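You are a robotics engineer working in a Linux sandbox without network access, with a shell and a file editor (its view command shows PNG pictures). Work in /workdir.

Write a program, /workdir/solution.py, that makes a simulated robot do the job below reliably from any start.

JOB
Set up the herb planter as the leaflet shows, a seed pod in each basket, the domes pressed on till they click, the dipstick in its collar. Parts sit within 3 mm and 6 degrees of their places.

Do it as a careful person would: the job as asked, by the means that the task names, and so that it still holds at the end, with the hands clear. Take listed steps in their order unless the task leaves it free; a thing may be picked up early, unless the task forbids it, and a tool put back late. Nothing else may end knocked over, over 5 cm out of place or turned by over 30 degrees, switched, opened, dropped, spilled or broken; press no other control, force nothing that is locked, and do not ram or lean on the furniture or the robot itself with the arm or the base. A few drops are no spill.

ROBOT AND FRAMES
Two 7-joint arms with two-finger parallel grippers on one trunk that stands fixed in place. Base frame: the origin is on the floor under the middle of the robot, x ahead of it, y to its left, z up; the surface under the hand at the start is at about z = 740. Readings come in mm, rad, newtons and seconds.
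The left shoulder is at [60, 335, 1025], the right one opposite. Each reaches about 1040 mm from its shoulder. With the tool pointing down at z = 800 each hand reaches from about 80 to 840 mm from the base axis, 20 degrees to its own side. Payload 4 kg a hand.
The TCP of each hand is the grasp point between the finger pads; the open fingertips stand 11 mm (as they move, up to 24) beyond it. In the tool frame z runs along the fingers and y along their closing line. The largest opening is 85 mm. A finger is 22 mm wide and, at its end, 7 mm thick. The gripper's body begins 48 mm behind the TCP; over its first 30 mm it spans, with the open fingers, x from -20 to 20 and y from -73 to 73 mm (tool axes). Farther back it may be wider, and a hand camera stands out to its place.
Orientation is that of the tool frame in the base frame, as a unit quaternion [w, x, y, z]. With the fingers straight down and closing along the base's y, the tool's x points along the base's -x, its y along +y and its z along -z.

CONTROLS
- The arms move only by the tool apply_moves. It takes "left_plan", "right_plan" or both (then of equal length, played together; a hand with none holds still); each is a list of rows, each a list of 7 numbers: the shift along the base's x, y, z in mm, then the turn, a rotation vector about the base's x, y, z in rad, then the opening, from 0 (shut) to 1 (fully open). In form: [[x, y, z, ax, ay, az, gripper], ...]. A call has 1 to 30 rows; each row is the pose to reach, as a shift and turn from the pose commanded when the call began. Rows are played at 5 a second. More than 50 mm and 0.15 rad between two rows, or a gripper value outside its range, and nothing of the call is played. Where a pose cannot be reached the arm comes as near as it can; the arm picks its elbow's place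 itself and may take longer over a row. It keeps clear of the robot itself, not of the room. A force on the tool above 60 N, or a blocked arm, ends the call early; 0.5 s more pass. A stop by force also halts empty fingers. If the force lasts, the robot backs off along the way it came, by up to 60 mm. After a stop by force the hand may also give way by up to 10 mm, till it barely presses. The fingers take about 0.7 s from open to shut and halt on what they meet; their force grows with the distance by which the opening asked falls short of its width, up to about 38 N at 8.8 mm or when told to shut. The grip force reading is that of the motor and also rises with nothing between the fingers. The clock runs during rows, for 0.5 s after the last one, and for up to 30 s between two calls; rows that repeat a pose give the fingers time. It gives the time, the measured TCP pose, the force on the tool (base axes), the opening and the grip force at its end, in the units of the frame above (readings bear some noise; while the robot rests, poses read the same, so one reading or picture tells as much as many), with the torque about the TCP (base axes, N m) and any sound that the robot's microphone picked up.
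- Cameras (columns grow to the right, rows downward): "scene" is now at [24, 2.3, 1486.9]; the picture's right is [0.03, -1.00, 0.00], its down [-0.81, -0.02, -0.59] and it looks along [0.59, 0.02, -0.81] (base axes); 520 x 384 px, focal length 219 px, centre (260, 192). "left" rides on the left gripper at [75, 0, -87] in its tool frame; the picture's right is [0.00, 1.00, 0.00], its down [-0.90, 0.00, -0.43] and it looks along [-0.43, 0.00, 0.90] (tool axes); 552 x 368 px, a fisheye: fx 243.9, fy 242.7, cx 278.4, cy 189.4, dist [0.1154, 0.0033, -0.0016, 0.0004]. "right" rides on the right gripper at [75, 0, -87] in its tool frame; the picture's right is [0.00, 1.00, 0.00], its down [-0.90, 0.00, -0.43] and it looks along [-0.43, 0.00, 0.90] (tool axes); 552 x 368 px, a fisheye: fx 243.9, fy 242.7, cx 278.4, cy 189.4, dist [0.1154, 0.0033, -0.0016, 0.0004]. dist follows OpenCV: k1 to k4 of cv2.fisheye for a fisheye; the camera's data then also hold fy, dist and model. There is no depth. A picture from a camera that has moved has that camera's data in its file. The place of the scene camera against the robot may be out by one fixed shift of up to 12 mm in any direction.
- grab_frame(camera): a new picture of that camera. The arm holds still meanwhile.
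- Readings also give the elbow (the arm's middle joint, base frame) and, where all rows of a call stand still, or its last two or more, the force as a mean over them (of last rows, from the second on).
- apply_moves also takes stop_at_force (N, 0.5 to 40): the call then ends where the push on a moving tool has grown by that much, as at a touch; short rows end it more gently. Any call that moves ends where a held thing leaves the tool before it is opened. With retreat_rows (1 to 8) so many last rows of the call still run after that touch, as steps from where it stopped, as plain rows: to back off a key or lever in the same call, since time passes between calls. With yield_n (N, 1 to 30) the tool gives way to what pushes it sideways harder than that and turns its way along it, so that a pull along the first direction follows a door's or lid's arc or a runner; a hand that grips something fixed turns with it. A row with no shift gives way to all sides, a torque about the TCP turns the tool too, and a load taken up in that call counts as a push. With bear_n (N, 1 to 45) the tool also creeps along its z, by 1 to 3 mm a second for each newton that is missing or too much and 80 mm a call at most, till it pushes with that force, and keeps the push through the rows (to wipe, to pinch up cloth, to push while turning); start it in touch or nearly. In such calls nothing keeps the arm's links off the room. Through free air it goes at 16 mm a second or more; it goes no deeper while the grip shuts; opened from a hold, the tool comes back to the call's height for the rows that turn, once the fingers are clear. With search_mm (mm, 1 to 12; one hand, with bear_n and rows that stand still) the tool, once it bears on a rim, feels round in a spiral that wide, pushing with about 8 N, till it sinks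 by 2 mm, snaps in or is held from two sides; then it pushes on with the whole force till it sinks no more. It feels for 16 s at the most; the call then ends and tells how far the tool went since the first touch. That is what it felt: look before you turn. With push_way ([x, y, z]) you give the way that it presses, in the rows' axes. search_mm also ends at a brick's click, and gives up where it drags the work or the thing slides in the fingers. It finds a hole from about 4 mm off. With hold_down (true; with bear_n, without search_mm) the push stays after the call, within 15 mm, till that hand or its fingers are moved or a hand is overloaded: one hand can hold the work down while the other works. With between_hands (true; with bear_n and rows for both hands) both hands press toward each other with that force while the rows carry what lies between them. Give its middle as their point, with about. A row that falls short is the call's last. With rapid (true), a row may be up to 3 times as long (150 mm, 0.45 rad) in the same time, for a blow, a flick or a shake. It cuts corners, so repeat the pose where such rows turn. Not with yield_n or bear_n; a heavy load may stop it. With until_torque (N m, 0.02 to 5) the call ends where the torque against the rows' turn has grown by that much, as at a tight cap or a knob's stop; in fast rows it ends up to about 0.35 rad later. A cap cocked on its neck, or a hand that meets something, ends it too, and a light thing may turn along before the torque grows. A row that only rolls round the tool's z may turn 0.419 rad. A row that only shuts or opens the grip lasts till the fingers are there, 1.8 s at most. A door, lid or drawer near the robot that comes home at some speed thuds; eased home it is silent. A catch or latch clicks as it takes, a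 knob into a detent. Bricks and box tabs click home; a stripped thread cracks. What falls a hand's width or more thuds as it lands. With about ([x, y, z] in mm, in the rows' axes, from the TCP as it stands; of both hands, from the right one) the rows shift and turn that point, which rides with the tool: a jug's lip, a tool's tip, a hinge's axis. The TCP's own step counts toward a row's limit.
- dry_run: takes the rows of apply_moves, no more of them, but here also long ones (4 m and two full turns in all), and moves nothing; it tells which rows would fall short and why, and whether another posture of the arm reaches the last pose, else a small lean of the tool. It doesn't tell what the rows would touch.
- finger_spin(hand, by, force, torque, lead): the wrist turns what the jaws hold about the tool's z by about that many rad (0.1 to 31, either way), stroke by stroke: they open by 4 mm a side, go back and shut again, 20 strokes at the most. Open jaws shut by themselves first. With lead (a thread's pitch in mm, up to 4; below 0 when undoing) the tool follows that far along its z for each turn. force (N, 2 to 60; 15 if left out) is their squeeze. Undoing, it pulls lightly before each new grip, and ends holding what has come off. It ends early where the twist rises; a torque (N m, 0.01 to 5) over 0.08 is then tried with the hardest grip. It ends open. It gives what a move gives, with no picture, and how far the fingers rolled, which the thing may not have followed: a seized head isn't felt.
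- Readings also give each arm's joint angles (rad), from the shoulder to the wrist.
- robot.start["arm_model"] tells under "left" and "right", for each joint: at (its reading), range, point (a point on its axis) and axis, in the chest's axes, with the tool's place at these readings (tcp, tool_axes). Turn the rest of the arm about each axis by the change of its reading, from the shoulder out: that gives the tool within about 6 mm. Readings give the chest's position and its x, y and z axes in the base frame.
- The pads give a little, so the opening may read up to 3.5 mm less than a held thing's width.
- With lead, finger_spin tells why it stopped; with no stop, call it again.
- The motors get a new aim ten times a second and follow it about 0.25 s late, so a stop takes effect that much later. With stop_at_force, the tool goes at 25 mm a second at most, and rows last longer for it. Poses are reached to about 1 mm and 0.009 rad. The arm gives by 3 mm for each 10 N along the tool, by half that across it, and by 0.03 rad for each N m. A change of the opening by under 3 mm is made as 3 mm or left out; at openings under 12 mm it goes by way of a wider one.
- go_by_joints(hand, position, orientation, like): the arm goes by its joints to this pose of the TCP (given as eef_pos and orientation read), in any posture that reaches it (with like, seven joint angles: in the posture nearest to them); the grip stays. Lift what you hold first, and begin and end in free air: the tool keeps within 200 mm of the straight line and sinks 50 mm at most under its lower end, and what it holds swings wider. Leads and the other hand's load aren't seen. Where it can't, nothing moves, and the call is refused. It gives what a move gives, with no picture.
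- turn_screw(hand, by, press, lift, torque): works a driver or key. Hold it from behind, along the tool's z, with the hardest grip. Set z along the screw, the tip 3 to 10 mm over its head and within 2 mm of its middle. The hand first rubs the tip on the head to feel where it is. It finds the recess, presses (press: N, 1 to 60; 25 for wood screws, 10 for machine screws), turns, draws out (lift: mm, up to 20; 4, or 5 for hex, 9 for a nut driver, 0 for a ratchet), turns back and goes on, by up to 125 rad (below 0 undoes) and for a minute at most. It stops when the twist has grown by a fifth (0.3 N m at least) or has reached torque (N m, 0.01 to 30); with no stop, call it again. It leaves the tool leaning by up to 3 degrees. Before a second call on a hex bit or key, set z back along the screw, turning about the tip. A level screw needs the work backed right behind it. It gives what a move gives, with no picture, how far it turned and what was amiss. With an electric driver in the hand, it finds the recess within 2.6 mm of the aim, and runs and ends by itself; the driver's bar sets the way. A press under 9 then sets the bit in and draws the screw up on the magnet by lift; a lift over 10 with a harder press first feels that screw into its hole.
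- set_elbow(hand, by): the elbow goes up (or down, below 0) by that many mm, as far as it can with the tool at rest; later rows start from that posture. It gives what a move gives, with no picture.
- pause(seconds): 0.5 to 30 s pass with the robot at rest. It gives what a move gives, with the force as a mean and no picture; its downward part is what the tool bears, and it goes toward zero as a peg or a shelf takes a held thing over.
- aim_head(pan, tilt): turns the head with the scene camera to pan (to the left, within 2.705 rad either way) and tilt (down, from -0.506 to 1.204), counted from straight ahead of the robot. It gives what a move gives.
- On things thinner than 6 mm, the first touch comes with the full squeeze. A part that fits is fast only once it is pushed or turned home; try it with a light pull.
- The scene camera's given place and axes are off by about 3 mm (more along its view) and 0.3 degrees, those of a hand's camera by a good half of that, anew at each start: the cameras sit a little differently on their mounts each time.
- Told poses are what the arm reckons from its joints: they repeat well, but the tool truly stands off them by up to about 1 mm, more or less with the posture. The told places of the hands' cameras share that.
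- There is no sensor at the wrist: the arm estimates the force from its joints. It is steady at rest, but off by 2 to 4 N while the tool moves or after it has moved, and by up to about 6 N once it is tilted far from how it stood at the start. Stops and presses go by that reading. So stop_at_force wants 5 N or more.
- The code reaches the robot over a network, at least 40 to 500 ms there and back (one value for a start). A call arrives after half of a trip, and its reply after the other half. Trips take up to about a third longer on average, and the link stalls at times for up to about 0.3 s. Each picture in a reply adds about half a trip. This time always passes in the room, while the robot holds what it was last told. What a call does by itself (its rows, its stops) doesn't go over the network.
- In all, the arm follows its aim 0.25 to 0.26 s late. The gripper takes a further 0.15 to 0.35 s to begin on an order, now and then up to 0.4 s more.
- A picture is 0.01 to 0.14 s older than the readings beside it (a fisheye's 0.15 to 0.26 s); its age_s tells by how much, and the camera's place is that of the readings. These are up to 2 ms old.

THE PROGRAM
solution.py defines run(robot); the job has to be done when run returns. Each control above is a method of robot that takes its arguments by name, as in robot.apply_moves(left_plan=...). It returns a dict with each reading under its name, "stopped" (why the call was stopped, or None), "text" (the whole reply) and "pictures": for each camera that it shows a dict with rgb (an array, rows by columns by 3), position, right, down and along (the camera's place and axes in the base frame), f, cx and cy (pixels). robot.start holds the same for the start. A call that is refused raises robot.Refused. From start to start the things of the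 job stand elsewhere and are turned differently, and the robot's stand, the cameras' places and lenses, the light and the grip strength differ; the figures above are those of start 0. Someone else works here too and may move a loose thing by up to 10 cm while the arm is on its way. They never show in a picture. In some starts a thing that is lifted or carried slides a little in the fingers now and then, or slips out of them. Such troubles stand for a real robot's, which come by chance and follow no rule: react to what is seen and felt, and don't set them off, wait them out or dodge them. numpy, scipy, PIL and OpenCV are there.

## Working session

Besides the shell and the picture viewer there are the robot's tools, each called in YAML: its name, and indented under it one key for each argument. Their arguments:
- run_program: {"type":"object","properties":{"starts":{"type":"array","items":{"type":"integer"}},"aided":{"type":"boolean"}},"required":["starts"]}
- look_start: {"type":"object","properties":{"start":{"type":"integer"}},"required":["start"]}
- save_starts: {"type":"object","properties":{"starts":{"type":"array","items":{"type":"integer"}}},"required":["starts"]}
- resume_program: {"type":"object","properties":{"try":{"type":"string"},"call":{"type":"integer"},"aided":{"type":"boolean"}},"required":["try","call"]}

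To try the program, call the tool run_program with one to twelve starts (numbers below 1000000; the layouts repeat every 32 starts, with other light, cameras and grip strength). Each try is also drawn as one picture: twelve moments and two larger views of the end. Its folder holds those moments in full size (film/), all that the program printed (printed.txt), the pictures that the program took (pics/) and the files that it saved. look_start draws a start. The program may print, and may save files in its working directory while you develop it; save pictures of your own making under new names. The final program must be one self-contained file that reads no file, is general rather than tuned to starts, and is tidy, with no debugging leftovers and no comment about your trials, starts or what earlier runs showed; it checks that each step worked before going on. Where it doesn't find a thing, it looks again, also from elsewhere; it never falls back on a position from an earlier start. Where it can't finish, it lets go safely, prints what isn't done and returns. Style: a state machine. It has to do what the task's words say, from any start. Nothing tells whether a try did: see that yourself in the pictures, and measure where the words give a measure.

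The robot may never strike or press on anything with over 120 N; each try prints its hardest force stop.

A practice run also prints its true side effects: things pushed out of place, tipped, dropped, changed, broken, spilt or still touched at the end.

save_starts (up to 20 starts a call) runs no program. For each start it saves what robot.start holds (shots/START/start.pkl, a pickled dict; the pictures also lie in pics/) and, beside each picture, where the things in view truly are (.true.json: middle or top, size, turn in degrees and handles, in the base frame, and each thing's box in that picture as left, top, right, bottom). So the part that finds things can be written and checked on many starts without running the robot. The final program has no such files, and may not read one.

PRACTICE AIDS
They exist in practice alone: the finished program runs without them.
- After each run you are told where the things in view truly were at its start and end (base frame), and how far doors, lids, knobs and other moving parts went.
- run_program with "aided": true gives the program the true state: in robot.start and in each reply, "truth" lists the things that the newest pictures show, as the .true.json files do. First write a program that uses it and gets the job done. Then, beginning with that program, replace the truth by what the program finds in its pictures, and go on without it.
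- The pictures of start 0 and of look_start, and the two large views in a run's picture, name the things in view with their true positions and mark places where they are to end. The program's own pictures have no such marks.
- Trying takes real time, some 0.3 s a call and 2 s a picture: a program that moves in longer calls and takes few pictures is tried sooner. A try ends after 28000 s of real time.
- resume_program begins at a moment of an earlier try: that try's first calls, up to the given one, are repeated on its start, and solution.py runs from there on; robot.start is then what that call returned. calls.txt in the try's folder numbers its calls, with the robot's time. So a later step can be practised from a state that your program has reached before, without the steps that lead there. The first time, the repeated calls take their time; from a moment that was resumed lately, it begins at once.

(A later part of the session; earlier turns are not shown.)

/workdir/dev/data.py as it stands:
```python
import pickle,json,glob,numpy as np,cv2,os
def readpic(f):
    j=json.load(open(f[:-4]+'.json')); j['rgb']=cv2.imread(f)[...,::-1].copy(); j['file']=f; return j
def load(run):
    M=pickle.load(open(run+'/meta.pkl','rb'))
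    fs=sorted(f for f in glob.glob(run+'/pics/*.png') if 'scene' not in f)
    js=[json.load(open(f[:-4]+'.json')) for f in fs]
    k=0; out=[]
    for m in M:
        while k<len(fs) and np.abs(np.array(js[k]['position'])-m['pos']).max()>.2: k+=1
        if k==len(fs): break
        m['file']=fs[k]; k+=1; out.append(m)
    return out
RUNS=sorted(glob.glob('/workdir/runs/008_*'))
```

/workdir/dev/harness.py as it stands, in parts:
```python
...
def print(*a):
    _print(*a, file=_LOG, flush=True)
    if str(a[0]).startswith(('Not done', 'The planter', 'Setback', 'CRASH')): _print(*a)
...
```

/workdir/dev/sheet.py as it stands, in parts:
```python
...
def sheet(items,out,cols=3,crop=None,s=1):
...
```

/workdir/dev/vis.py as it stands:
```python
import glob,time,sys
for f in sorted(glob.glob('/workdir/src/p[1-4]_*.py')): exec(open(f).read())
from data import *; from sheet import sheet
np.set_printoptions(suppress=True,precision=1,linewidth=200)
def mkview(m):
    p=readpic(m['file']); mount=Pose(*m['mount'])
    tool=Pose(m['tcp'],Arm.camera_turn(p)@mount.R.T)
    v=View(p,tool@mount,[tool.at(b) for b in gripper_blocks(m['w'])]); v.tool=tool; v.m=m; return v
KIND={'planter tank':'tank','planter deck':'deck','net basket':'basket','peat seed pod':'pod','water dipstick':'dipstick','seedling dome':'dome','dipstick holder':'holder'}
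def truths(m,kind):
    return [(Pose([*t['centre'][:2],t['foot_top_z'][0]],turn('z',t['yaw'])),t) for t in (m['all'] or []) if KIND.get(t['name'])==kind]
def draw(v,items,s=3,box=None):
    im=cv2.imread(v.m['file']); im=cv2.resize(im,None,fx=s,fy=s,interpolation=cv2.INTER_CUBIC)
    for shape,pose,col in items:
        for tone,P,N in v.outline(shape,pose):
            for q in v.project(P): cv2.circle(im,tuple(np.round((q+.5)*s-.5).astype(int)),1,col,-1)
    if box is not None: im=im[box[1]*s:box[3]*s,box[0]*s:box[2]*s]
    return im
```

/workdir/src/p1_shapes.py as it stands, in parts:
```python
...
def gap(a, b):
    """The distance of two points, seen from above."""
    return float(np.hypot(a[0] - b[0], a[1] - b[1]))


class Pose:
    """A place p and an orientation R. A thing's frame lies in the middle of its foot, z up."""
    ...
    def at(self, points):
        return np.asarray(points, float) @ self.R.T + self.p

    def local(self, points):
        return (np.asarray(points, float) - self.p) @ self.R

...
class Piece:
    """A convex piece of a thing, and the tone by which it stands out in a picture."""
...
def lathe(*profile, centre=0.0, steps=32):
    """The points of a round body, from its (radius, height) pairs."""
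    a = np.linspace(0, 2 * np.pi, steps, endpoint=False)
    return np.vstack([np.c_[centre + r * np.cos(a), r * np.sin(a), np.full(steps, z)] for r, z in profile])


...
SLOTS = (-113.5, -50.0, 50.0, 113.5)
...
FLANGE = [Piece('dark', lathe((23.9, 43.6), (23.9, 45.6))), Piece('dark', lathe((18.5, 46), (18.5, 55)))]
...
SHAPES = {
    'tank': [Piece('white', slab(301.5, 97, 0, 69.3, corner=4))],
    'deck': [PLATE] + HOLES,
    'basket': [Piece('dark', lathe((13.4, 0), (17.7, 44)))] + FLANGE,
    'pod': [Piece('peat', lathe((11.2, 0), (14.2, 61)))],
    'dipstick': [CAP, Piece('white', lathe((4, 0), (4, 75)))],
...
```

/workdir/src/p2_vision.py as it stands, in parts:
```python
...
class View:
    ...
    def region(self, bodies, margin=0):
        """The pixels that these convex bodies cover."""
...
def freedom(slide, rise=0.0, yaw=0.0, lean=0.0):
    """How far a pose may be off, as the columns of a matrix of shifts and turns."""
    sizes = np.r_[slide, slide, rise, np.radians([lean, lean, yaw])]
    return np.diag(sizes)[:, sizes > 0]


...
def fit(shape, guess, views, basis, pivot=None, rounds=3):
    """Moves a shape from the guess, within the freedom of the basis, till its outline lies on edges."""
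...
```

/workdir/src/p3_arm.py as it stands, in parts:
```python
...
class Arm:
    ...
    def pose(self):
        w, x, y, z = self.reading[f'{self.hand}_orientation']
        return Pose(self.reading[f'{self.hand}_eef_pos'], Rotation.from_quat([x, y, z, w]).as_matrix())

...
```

```bash
cd /workdir && for r in runs/010_*; do echo == $r; grep -E "^   !|look_again|Setback|touch|press [0-9]" $r/log.txt | cut -c1-110 | sed 's/stopped in row/row/; s/the force on the tool changed by as muc/force/' | tr '\n' ';' | cut -c1-1500; echo; done
```

```text
== runs/010_start1
   ! 326 apply_moves  row 4 (left hand): forceh;     touch 0.01914281340918933;   ! 336 apply_moves snap ;     press 28 [612.2  57.3 878.6];[345 t388] look_again ;     touch 0.2191428134092348;   ! 381 apply_moves snap ;     press 28 [607.4  -7.1 878.4];   ! 405 apply_moves  row 4 (right hand): force;   ! 419 apply_moves  row 2 (right hand): force;     touch 0.7191428134092348;     press 28 [ 599.8 -168.4  879.4];   ! 421 apply_moves snap ;     press 38 [ 599.9 -168.4  878.7];   ! 455 apply_moves  row 2 (right hand): force;     touch 0.5191428134091893;   ! 456 apply_moves snap ;     press 28 [ 603.6 -106.5  878.7];

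== runs/010_start11
   ! 342 apply_moves  row 2 (right hand): force;     touch 0.5191428134091893;   ! 343 apply_moves snap ;     press 28 [538.4 -39.6 878.7];[352 t532] look_again ;   ! 389 apply_moves  row 3 (left hand): forceh;     touch 0.7191428134092348;   ! 390 apply_moves snap ;     press 28 [ 375.7 -206.6  879.1];   ! 423 apply_moves  row 2 (left hand): forceh;     touch 0.6191428134092121;   ! 424 apply_moves snap ;     press 28 [492.9 -88.  879. ];   ! 452 apply_moves  row 4 (right hand): force;   ! 461 apply_moves  row 2 (right hand): force;     touch 0.4191428134092803;   ! 462 apply_moves snap ;     press 28 [ 422.1 -157.3  878.6];

== runs/010_start12
     touch 1.517593870366909;   ! 349 apply_moves snap ;     press 28 [642.6   2.  881.3];   ! 382 apply_moves  row 2 (right hand): force;     touch 1.5191428134091893;   ! 383 apply_moves snap ;     press 28 [635.7 -66.  879.5];   ! 407 apply_moves  row 4 (left hand): forceh;   ! 412 apply_moves  row 4 (left hand): forceh;   ! 421 apply_moves  row 2 (left hand): forceh;     touch 1.9191428134092803;   ! 422 apply_moves snap ;     press 28 [649.8 161.4 880.1];   ! 446 apply_moves  row 4 (right hand): force;     touch 2.075122695866071;   ! 461 apply_moves snap ;     press 28 [645.8  98.8 881.9];

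== runs/010_start14
     touch -0.08085718659071972;   ! 336 apply_moves snap ;     press 28 [597.8 -65.1 878.2];   ! 370 apply_moves  row 2 (left hand): forceh;     touch 0.31914281340925754;     press 28 [593.1 159.9 879.2];   ! 372 apply_moves snap ;     press 38 [593.1 159.9 878.6];   ! 411 apply_moves  row 2 (left hand): forceh;     touch 0.4191428134092803;   ! 412 apply_moves snap ;     press 28 [593.8  97.3 878.6];     touch -0.18085718659074246;   ! 447 apply_moves snap ;     press 28 [596.   -0.7 878.1];

== runs/010_start4
     touch 0.31914281340925754;   ! 342 apply_moves snap ;     press 28 [ 644.7 -174.7  879. ];   ! 376 apply_moves  row 2 (left hand): forceh;     touch 0.3751226958660254;   ! 377 apply_moves snap ;     press 28 [ 645.5 -114.8  880.1];   ! 401 apply_moves  row 4 (left hand): forceh;   ! 415 apply_moves  row 2 (left hand): forceh;     touch -0.08085718659071972;   ! 416 apply_moves snap ;     press 28 [647.8  51.3 878.1];   ! 449 apply_moves  row 2 (left hand): forceh;     touch 0.1175938703669317;   ! 450 apply_moves snap ;     press 28 [650.5 -16.5 879.4];

== runs/010_start7
     touch 0.8175938703668635;   ! 338 apply_moves snap ;     press 28 [631.1  77.9 880.3];     touch 0.4191428134092803;     press 28 [566.1  74.2 879.3];   ! 376 apply_moves snap ;     press 38 [566.9  74.1 878.5];   ! 401 apply_moves  row 4 (left hand): forceh;   ! 405 apply_moves  row 4 (left hand): forceh;   ! 409 apply_moves  row 4 (left hand): forceh;   ! 423 apply_moves  row 2 (left hand): forceh;     touch 0.31914281340925754;   ! 424 apply_moves snap ;     press 28 [401.   78.4 878.4];   ! 440 apply_moves thud row 7 (left hand): the held thing left the tool; the comman;Setback: the part slipped out of the fingers;
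```

```bash
cd /workdir && grep -h see_seated runs/010_*/log.txt | awk '{$1="";print}' | sort -s -k1,1 | cut -c1-100 | awk '{printf "%s;  ", $0; if(NR%2==0) print ""}'
```

```text
 basket 113.5 [0.4 0.3 0.5] ([610.0, 58.0, 800.0], 773.0, 0);   basket 50.0 [-0.5 0.4 0.6] ([606.0, -6.0, 800.0], 773.0, 0);  
 basket -50.0 [-0.5 -0.3 1.8] ([601.0, -106.0, 800.0], 773.0, 0);   basket -113.5 [0.3 0.2 1.1] ([597.0, -169.0, 800.0], 773.0, 0);  
 basket 113.5 [-0.3 -0.2 1.5] ([536.0, -42.0, 800.0], 773.0, 0);   basket -50.0 [-0.1 0.1 0.9] ([420.0, -158.0, 800.0], 773.0, 0);  
 basket 50.0 [0.1 0.7 0.9] ([491.0, -87.0, 800.0], 773.0, 0);   basket -113.5 [-1.2 -0. 0.4] ([375.0, -204.0, 800.0], 773.0, 0);  
 basket 113.5 [0.8 0.2 0.5] ([645.0, 162.0, 800.0], 773.0, 0);   basket -113.5 [-0.4 -0. 1.2] ([634.0, -67.0, 800.0], 773.0, 0);  
 basket 50.0 [-0.7 -0.8 1.3] ([643.0, 96.0, 800.0], 773.0, 0);   basket -50.0 [ 0.6 -0.2 1.4] ([638.0, -4.0, 800.0], 773.0, 0);  
 basket 113.5 [-0.6 -0.3 1.6] ([591.0, 162.0, 800.0], 773.0, 0);   basket 50.0 [-0.4 -0.5 0.9] ([592.0, 98.0, 800.0], 773.0, 0);  
 basket -113.5 [-0. -1.1 1.6] ([596.0, -66.0, 800.0], 773.0, 0);   basket -50.0 [0.2 0.6 1.9] ([593.0, -2.0, 800.0], 773.0, 0);  
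 basket 113.5 [-0.3 -0.3 1.7] ([647.0, 52.0, 800.0], 773.0, 0);   basket -113.5 [-0.2 1. 0.9] ([643.0, -176.0, 800.0], 773.0, 0);  
 basket -50.0 [-0.1 0.3 0.6] ([644.0, -112.0, 800.0], 773.0, 0);   basket 50.0 [-0.3 -0.8 1.9] ([647.0, -12.0, 800.0], 773.0, 0);  
 basket 113.5 [ 0. -0.4 0.9] ([628.0, 71.0, 800.0], 773.0, 0);   basket -113.5 [ 0.1 -0.3 1.1] ([400.0, 78.0, 800.0], 773.0, 0);  
 basket 50.0 [-0.5 0.4 2.1] ([563.0, 73.0, 800.0], 773.0, 0);   basket -50.0 [ 0.3 -0.6 2.1] ([464.0, 76.0, 800.0], 773.0, 0);  
 dipstick 0.0 [ 1.3 -0.1 1.4] ([604.0, -55.0, 807.0], 762.0, 0);   dipstick 0.0 [1.1 0.4 1.5] ([457.0, -122.0, 807.0], 762.0, 0);  
 dipstick 0.0 [0. 0.2 1.4] ([640.0, 47.0, 807.0], 762.0, 0);   dipstick 0.0 [-0.3 0.1 0.3] ([593.0, 47.0, 807.0], 762.0, 0);  
 dipstick 0.0 [1.2 0.4 1.5] ([645.0, -62.0, 807.0], 762.0, 0);   dipstick 0.0 [-0.2 0.3 1.4] ([514.0, 74.0, 807.0], 762.0, 0);  
 dome 113.5 [ 0.8 0.4 -0.1] ([610.0, 59.0, 838.0], 819.0, 0);   dome 50.0 [-1.6 -0.1 0.5] ([607.0, -6.0, 838.0], 819.0, 0);  
 dome -113.5 [-0.2 -0.9 -1. ] ([599.0, -170.0, 838.0], 819.0, 0);   dome -50.0 [0.8 0.2 0.4] ([602.0, -106.0, 838.0], 819.0, 0);  
 dome 113.5 [1.2 0.4 0.2] ([538.0, -41.0, 838.0], 819.0, 0);   dome -113.5 [-1.1 0. 2. ] ([376.0, -203.0, 838.0], 819.0, 0);  
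 dome 50.0 [-1.9 0.8 1.1] ([492.0, -87.0, 838.0], 819.0, 0);   dome -50.0 [1.2 0.8 0.6] ([422.0, -157.0, 838.0], 819.0, 0);  
 dome -50.0 [ 1. -0.7 0.2] ([638.0, -2.0, 838.0], 819.0, 0);   dome -113.5 [-0.6 -0.1 0.1] ([634.0, -67.0, 838.0], 819.0, 0);  
 dome 113.5 [ 1.4 -0.2 -1.1] ([647.0, 163.0, 838.0], 819.0, 0);   dome 50.0 [-0.5 -0.7 1.1] ([644.0, 96.0, 838.0], 819.0, 0);  
 dome -113.5 [-0.4 -1.2 -1.4] ([596.0, -66.0, 838.0], 819.0, 0);   dome 113.5 [ 0.1 -0.8 -1.2] ([592.0, 162.0, 838.0], 819.0, 0);  
 dome 50.0 [-1.5 -1. 1.4] ([594.0, 98.0, 838.0], 819.0, 0);   dome -50.0 [0.1 0.5 0.3] ([594.0, -2.0, 838.0], 819.0, 0);  
 dome -113.5 [-0.2 0.6 -1.4] ([642.0, -176.0, 838.0], 819.0, 0);   dome -50.0 [-0.8 1. 1.7] ([643.0, -112.0, 838.0], 819.0, 0);  
 dome 113.5 [ 0.9 -0.4 -0.5] ([647.0, 53.0, 838.0], 819.0, 0);   dome 50.0 [-1.3 -0.3 2.1] ([646.0, -12.0, 838.0], 819.0, 0);  
 dome 113.5 [0.5 0.6 0.8] ([628.0, 71.0, 838.0], 819.0, 0);   dome 50.0 [ 1.1 1.1 -6.1] ([564.0, 74.0, 838.0], 819.0, 0);  
 dome -113.5 [-0.1 0.1 1.5] ([400.0, 80.0, 838.0], 819.0, 0);   pod -50.0 [ 3.2 -1.9 8.9] ([601.0, -107.0, 809.0], 777.0, 0);  
 pod -113.5 [ 1.6 -2.2 9. ] ([596.0, -171.0, 809.0], 777.0, 0);   pod 50.0 [ 3. -1.9 8.6] ([607.0, -7.0, 809.0], 777.0, 0);  
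 pod 113.5 [ 0.6 -0.7 10.4] ([611.0, 60.0, 809.0], 777.0, 0);   pod 113.5 [-1.6 -2.7 7.9] ([536.0, -42.0, 809.0], 777.0, 0);  
 pod 50.0 [-2.3 -1.8 7.8] ([492.0, -86.0, 809.0], 777.0, 0);   pod -50.0 [ 2.7 1.1 10. ] ([420.0, -159.0, 809.0], 777.0, 0);  
 pod -113.5 [ 0.4 1.6 11.1] ([375.0, -202.0, 809.0], 777.0, 0);   pod -113.5 [ 2.3 -1.9 8.3] ([634.0, -68.0, 809.0], 777.0, 0);  
 pod 113.5 [-1.7 -3.1 7.3] ([647.0, 161.0, 809.0], 777.0, 0);   pod -50.0 [ 2.7 -2.7 8.6] ([638.0, -4.0, 809.0], 777.0, 0);  
 pod 50.0 [-2.8 -3.5 8.3] ([643.0, 97.0, 809.0], 777.0, 0);   pod 50.0 [ 3. -0.9 8. ] ([592.0, 97.0, 809.0], 777.0, 0);  
 pod -113.5 [ 2.4 -2.1 7.5] ([596.0, -66.0, 809.0], 777.0, 0);   pod 113.5 [ 0.3 -0.2 3.6] ([590.0, 163.0, 809.0], 777.0, 0);  
 pod -50.0 [-1. -0.7 4.1] ([594.0, -1.0, 809.0], 777.0, 0);   pod 113.5 [ 0.4 -0.3 4.6] ([646.0, 53.0, 809.0], 777.0, 0);  
 pod -113.5 [ 1.4 -1.7 9.1] ([643.0, -178.0, 809.0], 777.0, 0);   pod -50.0 [ 3.4 0.2 10.1] ([643.0, -112.0, 809.0], 777.0, 0);  
 pod 50.0 [-2. -1. 7.2] ([645.0, -11.0, 809.0], 777.0, 0);   pod 113.5 [ 1.7 -2. 8.3] ([628.0, 72.0, 809.0], 777.0, 0);  
 pod 50.0 [ 2.4 -1. 7.6] ([564.0, 74.0, 809.0], 777.0, 0);   pod -113.5 [ 0.4 4.1 10. ] ([400.0, 77.0, 809.0], 777.0, 0);  
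 pod -50.0 [-0.3 -0.6 10.4] ([464.0, 76.0, 809.0], 777.0, 0);  
```

View /workdir/runs/010_start12/film.png

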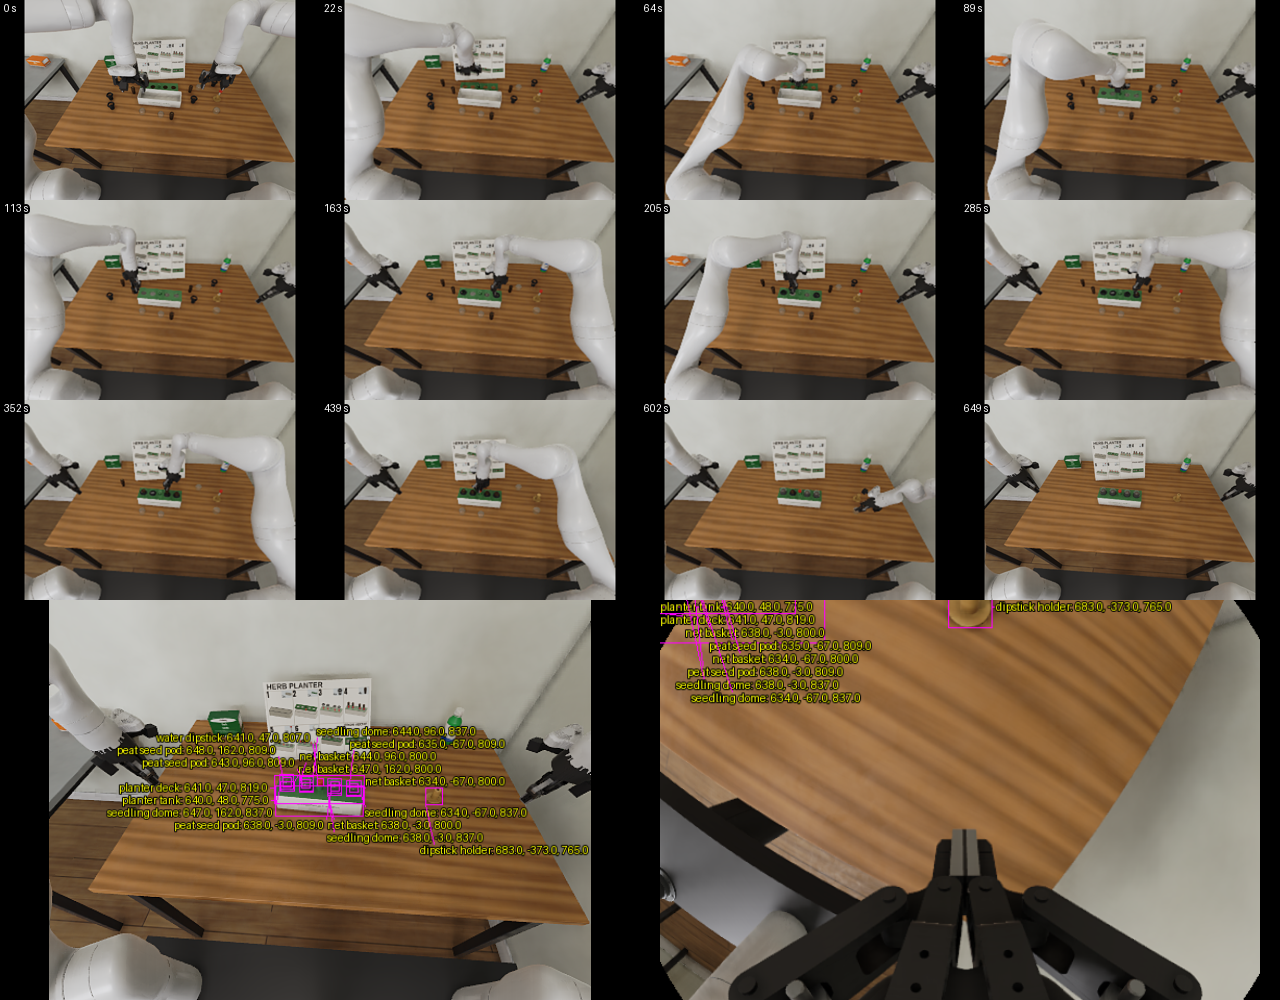

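```bash
cd /workdir && for r in runs/010_start7 runs/010_start12; do echo == $r; awk '/approach dome/{f=1} f' $r/log.txt | grep -vE "note_parts|choose|take|track|grip [0-9]|trim" | cut -c1-170 | sed 's/stopped in row.*//' ; done | head -110
```

```text
== runs/010_start7
[306 t353] approach dome at [ 784.1 -171.8  759. ] lean 0 right head 45/103 slant 30 slot 113.5 cost 8.0
     lower short -1.0 xy err [0.2 0.3] F [1.4, -1.3, -1.4]
[317 t367] carry 
     see_load grip pt [-1.5  0.2 14.3] foot [640.6  17.5 870.4] lean 0.2  ([640.0, 17.0, 891.0], 872.0, 0, 112.0)
     see_planter (array([514.8,  74.6, 800.6]), -1.85) ([513.0, 75.0, 775.0], -2.0)
[321 t372] insert 
     see_load grip pt [-1.1 -0.2 13.7] foot [627.6  72.  847.6] lean 0.2  ([627.0, 72.0, 868.0], 849.0, 0, 112.0)
     lower short -0.2 xy err [ 0.7 -0.2] F [0.9, -1.6, -1.6]
[328 t378] release 
     see_planter (array([514.5,  74.8, 801. ]), -1.88) ([513.0, 75.0, 775.0], -2.0)
     see_seated dome 113.5 [0.5 0.6 0.8] ([628.0, 71.0, 838.0], 819.0, 0)
     seated [0.5 0.6 0.8]
[333 t383] press 
     lower short 3.8 xy err [0.9 0.6] F [-0.2, -0.2, 3.8]
     touch 0.8175938703668635
   ! 338 apply_moves snap 
     press 28 [631.1  77.9 880.3]
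[341 t392] approach dome at [ 611.3 -195.1  759. ] lean 0 right head 60/13 slant 30 slot 50.0 cost 8.9
     lower short -1.2 xy err [ 0.8 -0.2] F [1.0, -0.4, -0.8]
[352 t404] carry 
     see_load grip pt [ 1.9 -1.5 12.3] foot [512.   61.  876.5] lean 0.1  ([511.0, 59.0, 893.0], 875.0, 0, -13.0)
     see_planter (array([514.4,  74.7, 801. ]), -1.76) ([514.0, 75.0, 775.0], -2.0)
[356 t410] insert 
     see_load grip pt [-0.2  0.3 13.1] foot [562.9  70.8 845.5] lean 0.1  ([563.0, 71.0, 864.0], 845.0, 0, -13.0)
     see_load grip pt [-0.1  0.2 13. ] foot [564.6  73.4 845.8] lean 0.1  ([565.0, 73.0, 864.0], 846.0, 0, -13.0)
     lower short 0.8 xy err [ 0.2 -0.6] F [1.6, -0.1, 0.8]
[365 t419] release 
     see_planter (array([514.6,  74.5, 801.1]), -1.76) ([514.0, 75.0, 775.0], -2.0)
     see_seated dome 50.0 [ 1.1  1.1 -6.1] ([564.0, 74.0, 838.0], 819.0, 0)
     seated [ 1.1  1.1 -6.1]
[370 t423] press 
     lower short 3.4 xy err [ 0.7 -0.2] F [-0.4, -0.2, 3.6]
     touch 0.4191428134092803
     press 28 [566.1  74.2 879.3]
   ! 376 apply_moves snap 
     press 38 [566.9  74.1 878.5]
[380 t439] approach dome at [764.9 282.1 759. ] lean 0 left head -30/-77 slant 30 slot -113.5 cost 9.1
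     lower short -0.7 xy err [ 0.2 -0.3] F [0.1, -2.2, 1.0]
[391 t453] carry 
     see_load grip pt [-2.4  0.1 15.1] foot [388.6 131.9 872.9] lean 0.4  ([389.0, 131.0, 894.0], 875.0, 0, 46.0)
     see_planter (array([515.1,  75.2, 800.5]), -1.55) ([514.0, 75.0, 775.0], -2.0)
[395 t458] insert 
     see_load grip pt [-2.  -0.2 14.4] foot [400.7  78.7 847.5] lean 0.4  ([400.0, 78.0, 867.0], 849.0, 0, 46.0)
   ! 401 apply_moves  
     lower short 7.0 xy err [ 0.2 -1.3] F [1.4, -2.0, 0.2]
     see_load grip pt [-1.9 -0.3 14.3] foot [400.5  78.5 847.3] lean 0.4  ([400.0, 78.0, 867.0], 848.0, 2, 46.0)
   ! 405 apply_moves  
     lower short 6.4 xy err [ 0.3 -1.2] F [0.5, -1.3, -0.6]
     see_load grip pt [-1.5 -0.3 14.1] foot [400.9  77.3 847.2] lean 0.5  ([401.0, 77.0, 867.0], 847.0, 2, 46.0)
   ! 409 apply_moves  
     lower short 6.3 xy err [ 0.2 -0.9] F [0.8, -2.3, 1.7]
     see_load grip pt [-1.6 -0.4 14.2] foot [399.9  79.9 846.8] lean 0.4  ([400.0, 79.0, 867.0], 846.0, 4, 46.0)
     lower short 0.4 xy err [-0.2 -0.8] F [-0.4, -1.8, 3.0]
[414 t477] release 
     see_planter (array([514.7,  75.2, 800.6]), -1.64) ([514.0, 75.0, 775.0], -2.0)
     see_seated dome -113.5 [-0.1  0.1  1.5] ([400.0, 80.0, 838.0], 819.0, 0)
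     seated [-0.1  0.1  1.5]
[419 t482] press 
   ! 423 apply_moves  
     lower short 3.3 xy err [ 0.1 -0.5] F [2.0, -0.7, 1.9]
     touch 0.31914281340925754
   ! 424 apply_moves snap 
     press 28 [401.   78.4 878.4]
[427 t491] approach dome at [654.9 448.1 759. ] lean 0 left head -30/-2 slant 30 slot -50.0 cost 11.1
     lower short 0.2 xy err [0.5 0.1] F [0.3, -1.6, 1.4]
[438 t505] carry 
   ! 440 apply_moves thud 
Setback: the part slipped out of the fingers
[440 t509] search 
[440 t509] finish 
Not done: 1 x dome {113.5, 50.0, -113.5}
== runs/010_start12
[318 t445] approach dome at [512.3  32.3 759. ] lean 0 right head 75/57 slant 30 slot -50.0 cost 5.7
     lower short -0.0 xy err [-0.2 -0.3] F [0.3, 1.5, -0.6]
[329 t460] carry 
     see_load grip pt [-1.   0.1 15.3] foot [609.3 -49.3 870.5] lean 0.2  ([609.0, -49.0, 890.0], 872.0, 0, -35.0)
     see_planter (array([640.7,  47.1, 800.9]), 87.21) ([640.0, 48.0, 775.0], -93.0)
[333 t465] insert 
     see_load grip pt [-0.9  0.2 15. ] foot [639.4  -3.7 847.8] lean 0.3  ([639.0, -3.0, 868.0], 849.0, 0, -35.0)
     lower short -0.4 xy err [0.3 0.4] F [0.7, 0.5, 0.1]
[339 t475] release 
     see_planter (array([641. ,  46.9, 801. ]), 87.15) ([640.0, 48.0, 775.0], -93.0)
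     see_seated dome -50.0 [ 1.  -0.7  0.2] ([638.0, -2.0, 838.0], 819.0, 0)
     seated [ 1.  -0.7  0.2]
[344 t480] press 
     lower short 4.5 xy err [0.7 0.7] F [0.1, 1.2, 5.0]
     touch 1.517593870366909
   ! 349 apply_moves snap 
     press 28 [642.6   2.  881.3]
[352 t490] approach dome at [ 786.5 -248.5  759. ] lean 0 right head 30/57 slant 30 slot -113.5 cost 6.3
     lower short -0.2 xy err [ 0.1 -0.1] F [1.1, 0.6, 0.7]
[363 t506] carry 
     see_load grip pt [-0.6  0.1 14.6] foot [ 605.9 -112.5  874.7] lean 0.2  ([605.0, -112.0, 894.0], 876.0, 0, 69.0)
     see_planter (array([640.4,  47.3, 801.4]), 87.14) ([640.0, 48.0, 775.0], -93.0)
[367 t511] insert 
     see_load grip pt [-0.8 -0.2 14.7] foot [634.1 -67.6 846.2] lean 0.2  ([634.0, -67.0, 866.0], 848.0, 0, 69.0)
     lower short 0.2 xy err [-0.6 -0.8] F [1.4, 1.5, -0.2]
[373 t519] release 
     see_planter (array([640.9,  47.3, 800.8]), 87.11) ([640.0, 48.0, 775.0], -93.0)
     see_seated dome -113.5 [-0.6 -0.1  0.1] ([634.0, -67.0, 838.0], 819.0, 0)
     seated [-0.6 -0.1  0.1]
[378 t524] press 
   ! 382 apply_moves  
     lower short 4.5 xy err [ 0.5 -0.3] F [0.7, 0.0, 0.6]
     touch 1.5191428134091893
   ! 383 apply_moves snap 
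     press 28 [635.7 -66.  879.5]
[387 t539] approach dome at [529.4 160.4 759. ] lean 0 left head -60/-48 slant 30 slot 113.5 cost 5.4
     lower short -0.0 xy err [-0.   0.7] F [1.4, 0.2, -0.4]
```

```bash
cd /workdir/dev && cat > u2.py <<'EOF'
from vis import *
M=load('/workdir/runs/010_start7')
ims=[]
idx=[i for i,m in enumerate(M) if m['kind']=='dome' and m['tag'] in('carry','insert','release')]
print([(i,M[i]['tag']) for i in idx])
for i in [idx[k] for k in (3,4,6,7,8,11)]:
    m=M[i]; v=mkview(m)
    ims.append(draw(v,[],s=3,box=(180,120,380,300)))
sheet(ims,'/workdir/pics/a.png',3)
EOF
python3 u2.py
```

```text
[(73, 'carry'), (74, 'insert'), (75, 'release'), (79, 'carry'), (80, 'insert'), (81, 'insert'), (82, 'release'), (86, 'carry'), (87, 'insert'), (88, 'insert'), (89, 'insert'), (90, 'insert'), (91, 'release')]
```

View /workdir/pics/a.png

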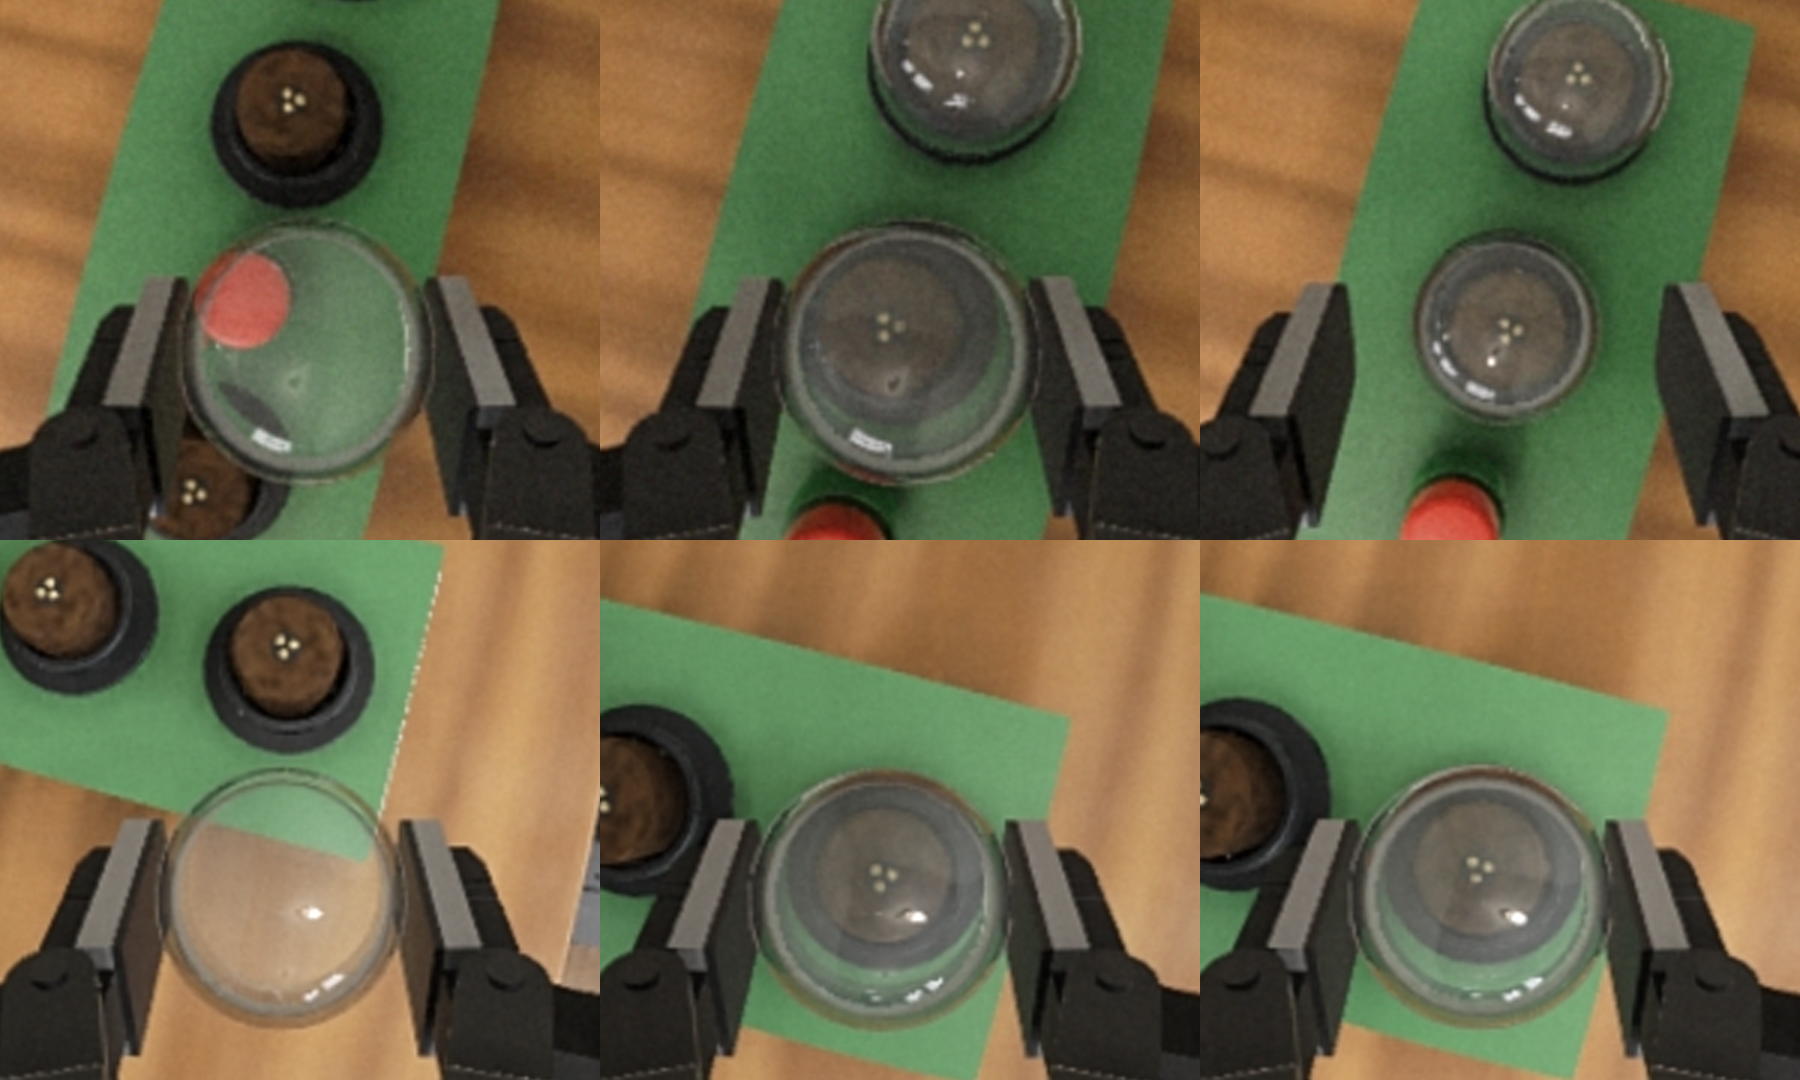

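```bash
cd /workdir/dev && cat > u3.py <<'EOF'
from vis import *
import collections
res=collections.defaultdict(list)
for run in sorted(glob.glob('/workdir/runs/010_*')):
  M=load(run)
  for i,m in enumerate(M):
    if m['tag'] in('release',):
        v=mkview(m); P=Pose(*m['planter'])
        if m['kind']=='deck':
            f=fit(SHAPES['deck'],P,[v],freedom(3,5,1,2),pivot=P.at([0,0,13]))
            res['deck'].append((*P.local(f.pose.p),f.pose.lean,f.support,f.points)); continue
        for slot in SLOTS:
            c=P.at([slot,0,20])
            if gap(c,v.camera.p)>75: continue
            has={k:any(gap(t[0].p,c)<6 and t[0].p[2]>760 for t in truths(m,k)) for k in('basket','pod','dome')}
            if m['kind']=='basket':
                seat=P@Pose([slot,0,-28]); f=fit(FLANGE,seat,[v],freedom(2.5,4))
                res['basket',has['basket']].append((*seat.local(f.pose.p),f.support,f.points))
            if m['kind']=='pod':
                seat=P@Pose([slot,0,-24])
                f=fit([Piece('peat', lathe((14.5, 54), (15, 61)))],seat,[v],freedom(2.5,4))
                res['pod',has['pod']].append((*seat.local(f.pose.p),f.support,f.points))
            if m['kind'] in('dome','dipstick'):
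                seat=P@Pose([slot,0,-28])
                reg=v.region([seat.at(FLANGE[0].points)])&(v.free>0)
                if reg.sum()>200:
                  res['dome',has['dome']].append((v.share['dark'][reg].mean(),np.percentile(v.rgb[...,2][reg],25),np.median(v.rgb[...,2][reg]),reg.sum()))
np.set_printoptions(precision=2)
for k,r in res.items():
    r=np.array(r); print(k,len(r),'\n  min',r.min(0),'\n  med',np.median(r,0),'\n  max',r.max(0))
EOF
python3 u3.py
```

```text
deck 6 
  min [ -0.6   -1.11  -1.03   0.06   0.86 311.  ] 
  med [ -0.11  -0.28  -0.31   0.15   0.89 314.5 ] 
  max [  0.65   0.62   1.     0.62   0.89 336.  ]
('basket', False) 15 
  min [-5.84 -3.75 -6.51  0.16 73.  ] 
  med [-0.29  3.55  0.36  0.18 80.  ] 
  max [ 5.54  5.33  2.36  0.21 87.  ]
('basket', True) 23 
  min [-1.52 -1.12 -0.34  0.73 24.  ] 
  med [-0.3  -0.17  0.88  0.84 71.  ] 
  max [ 0.69  0.75  1.95  0.93 84.  ]
('pod', True) 34 
  min [-3.89 -2.37 -1.56  0.    0.  ] 
  med [ 0.45 -0.71  3.43  0.87 50.  ] 
  max [ 2.54  2.83  7.46  0.97 56.  ]
('pod', False) 12 
  min [-1.45 -1.2  -6.68  0.04 48.  ] 
  med [ 0.03  0.43 -2.16  0.14 52.  ] 
  max [ 2.67  1.58  1.94  0.36 55.  ]
('dome', False) 19 
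  min [   0.83   16.79   22.01 1846.  ] 
  med [   0.93   22.06   27.42 2900.  ] 
  max [   0.97   23.95   31.21 3503.  ]
('dome', True) 27 
  min [   0.02   43.22   56.47 2616.  ] 
  med [   0.04   64.48   71.97 2884.  ] 
  max [   0.27   69.71   78.06 3015.  ]
```

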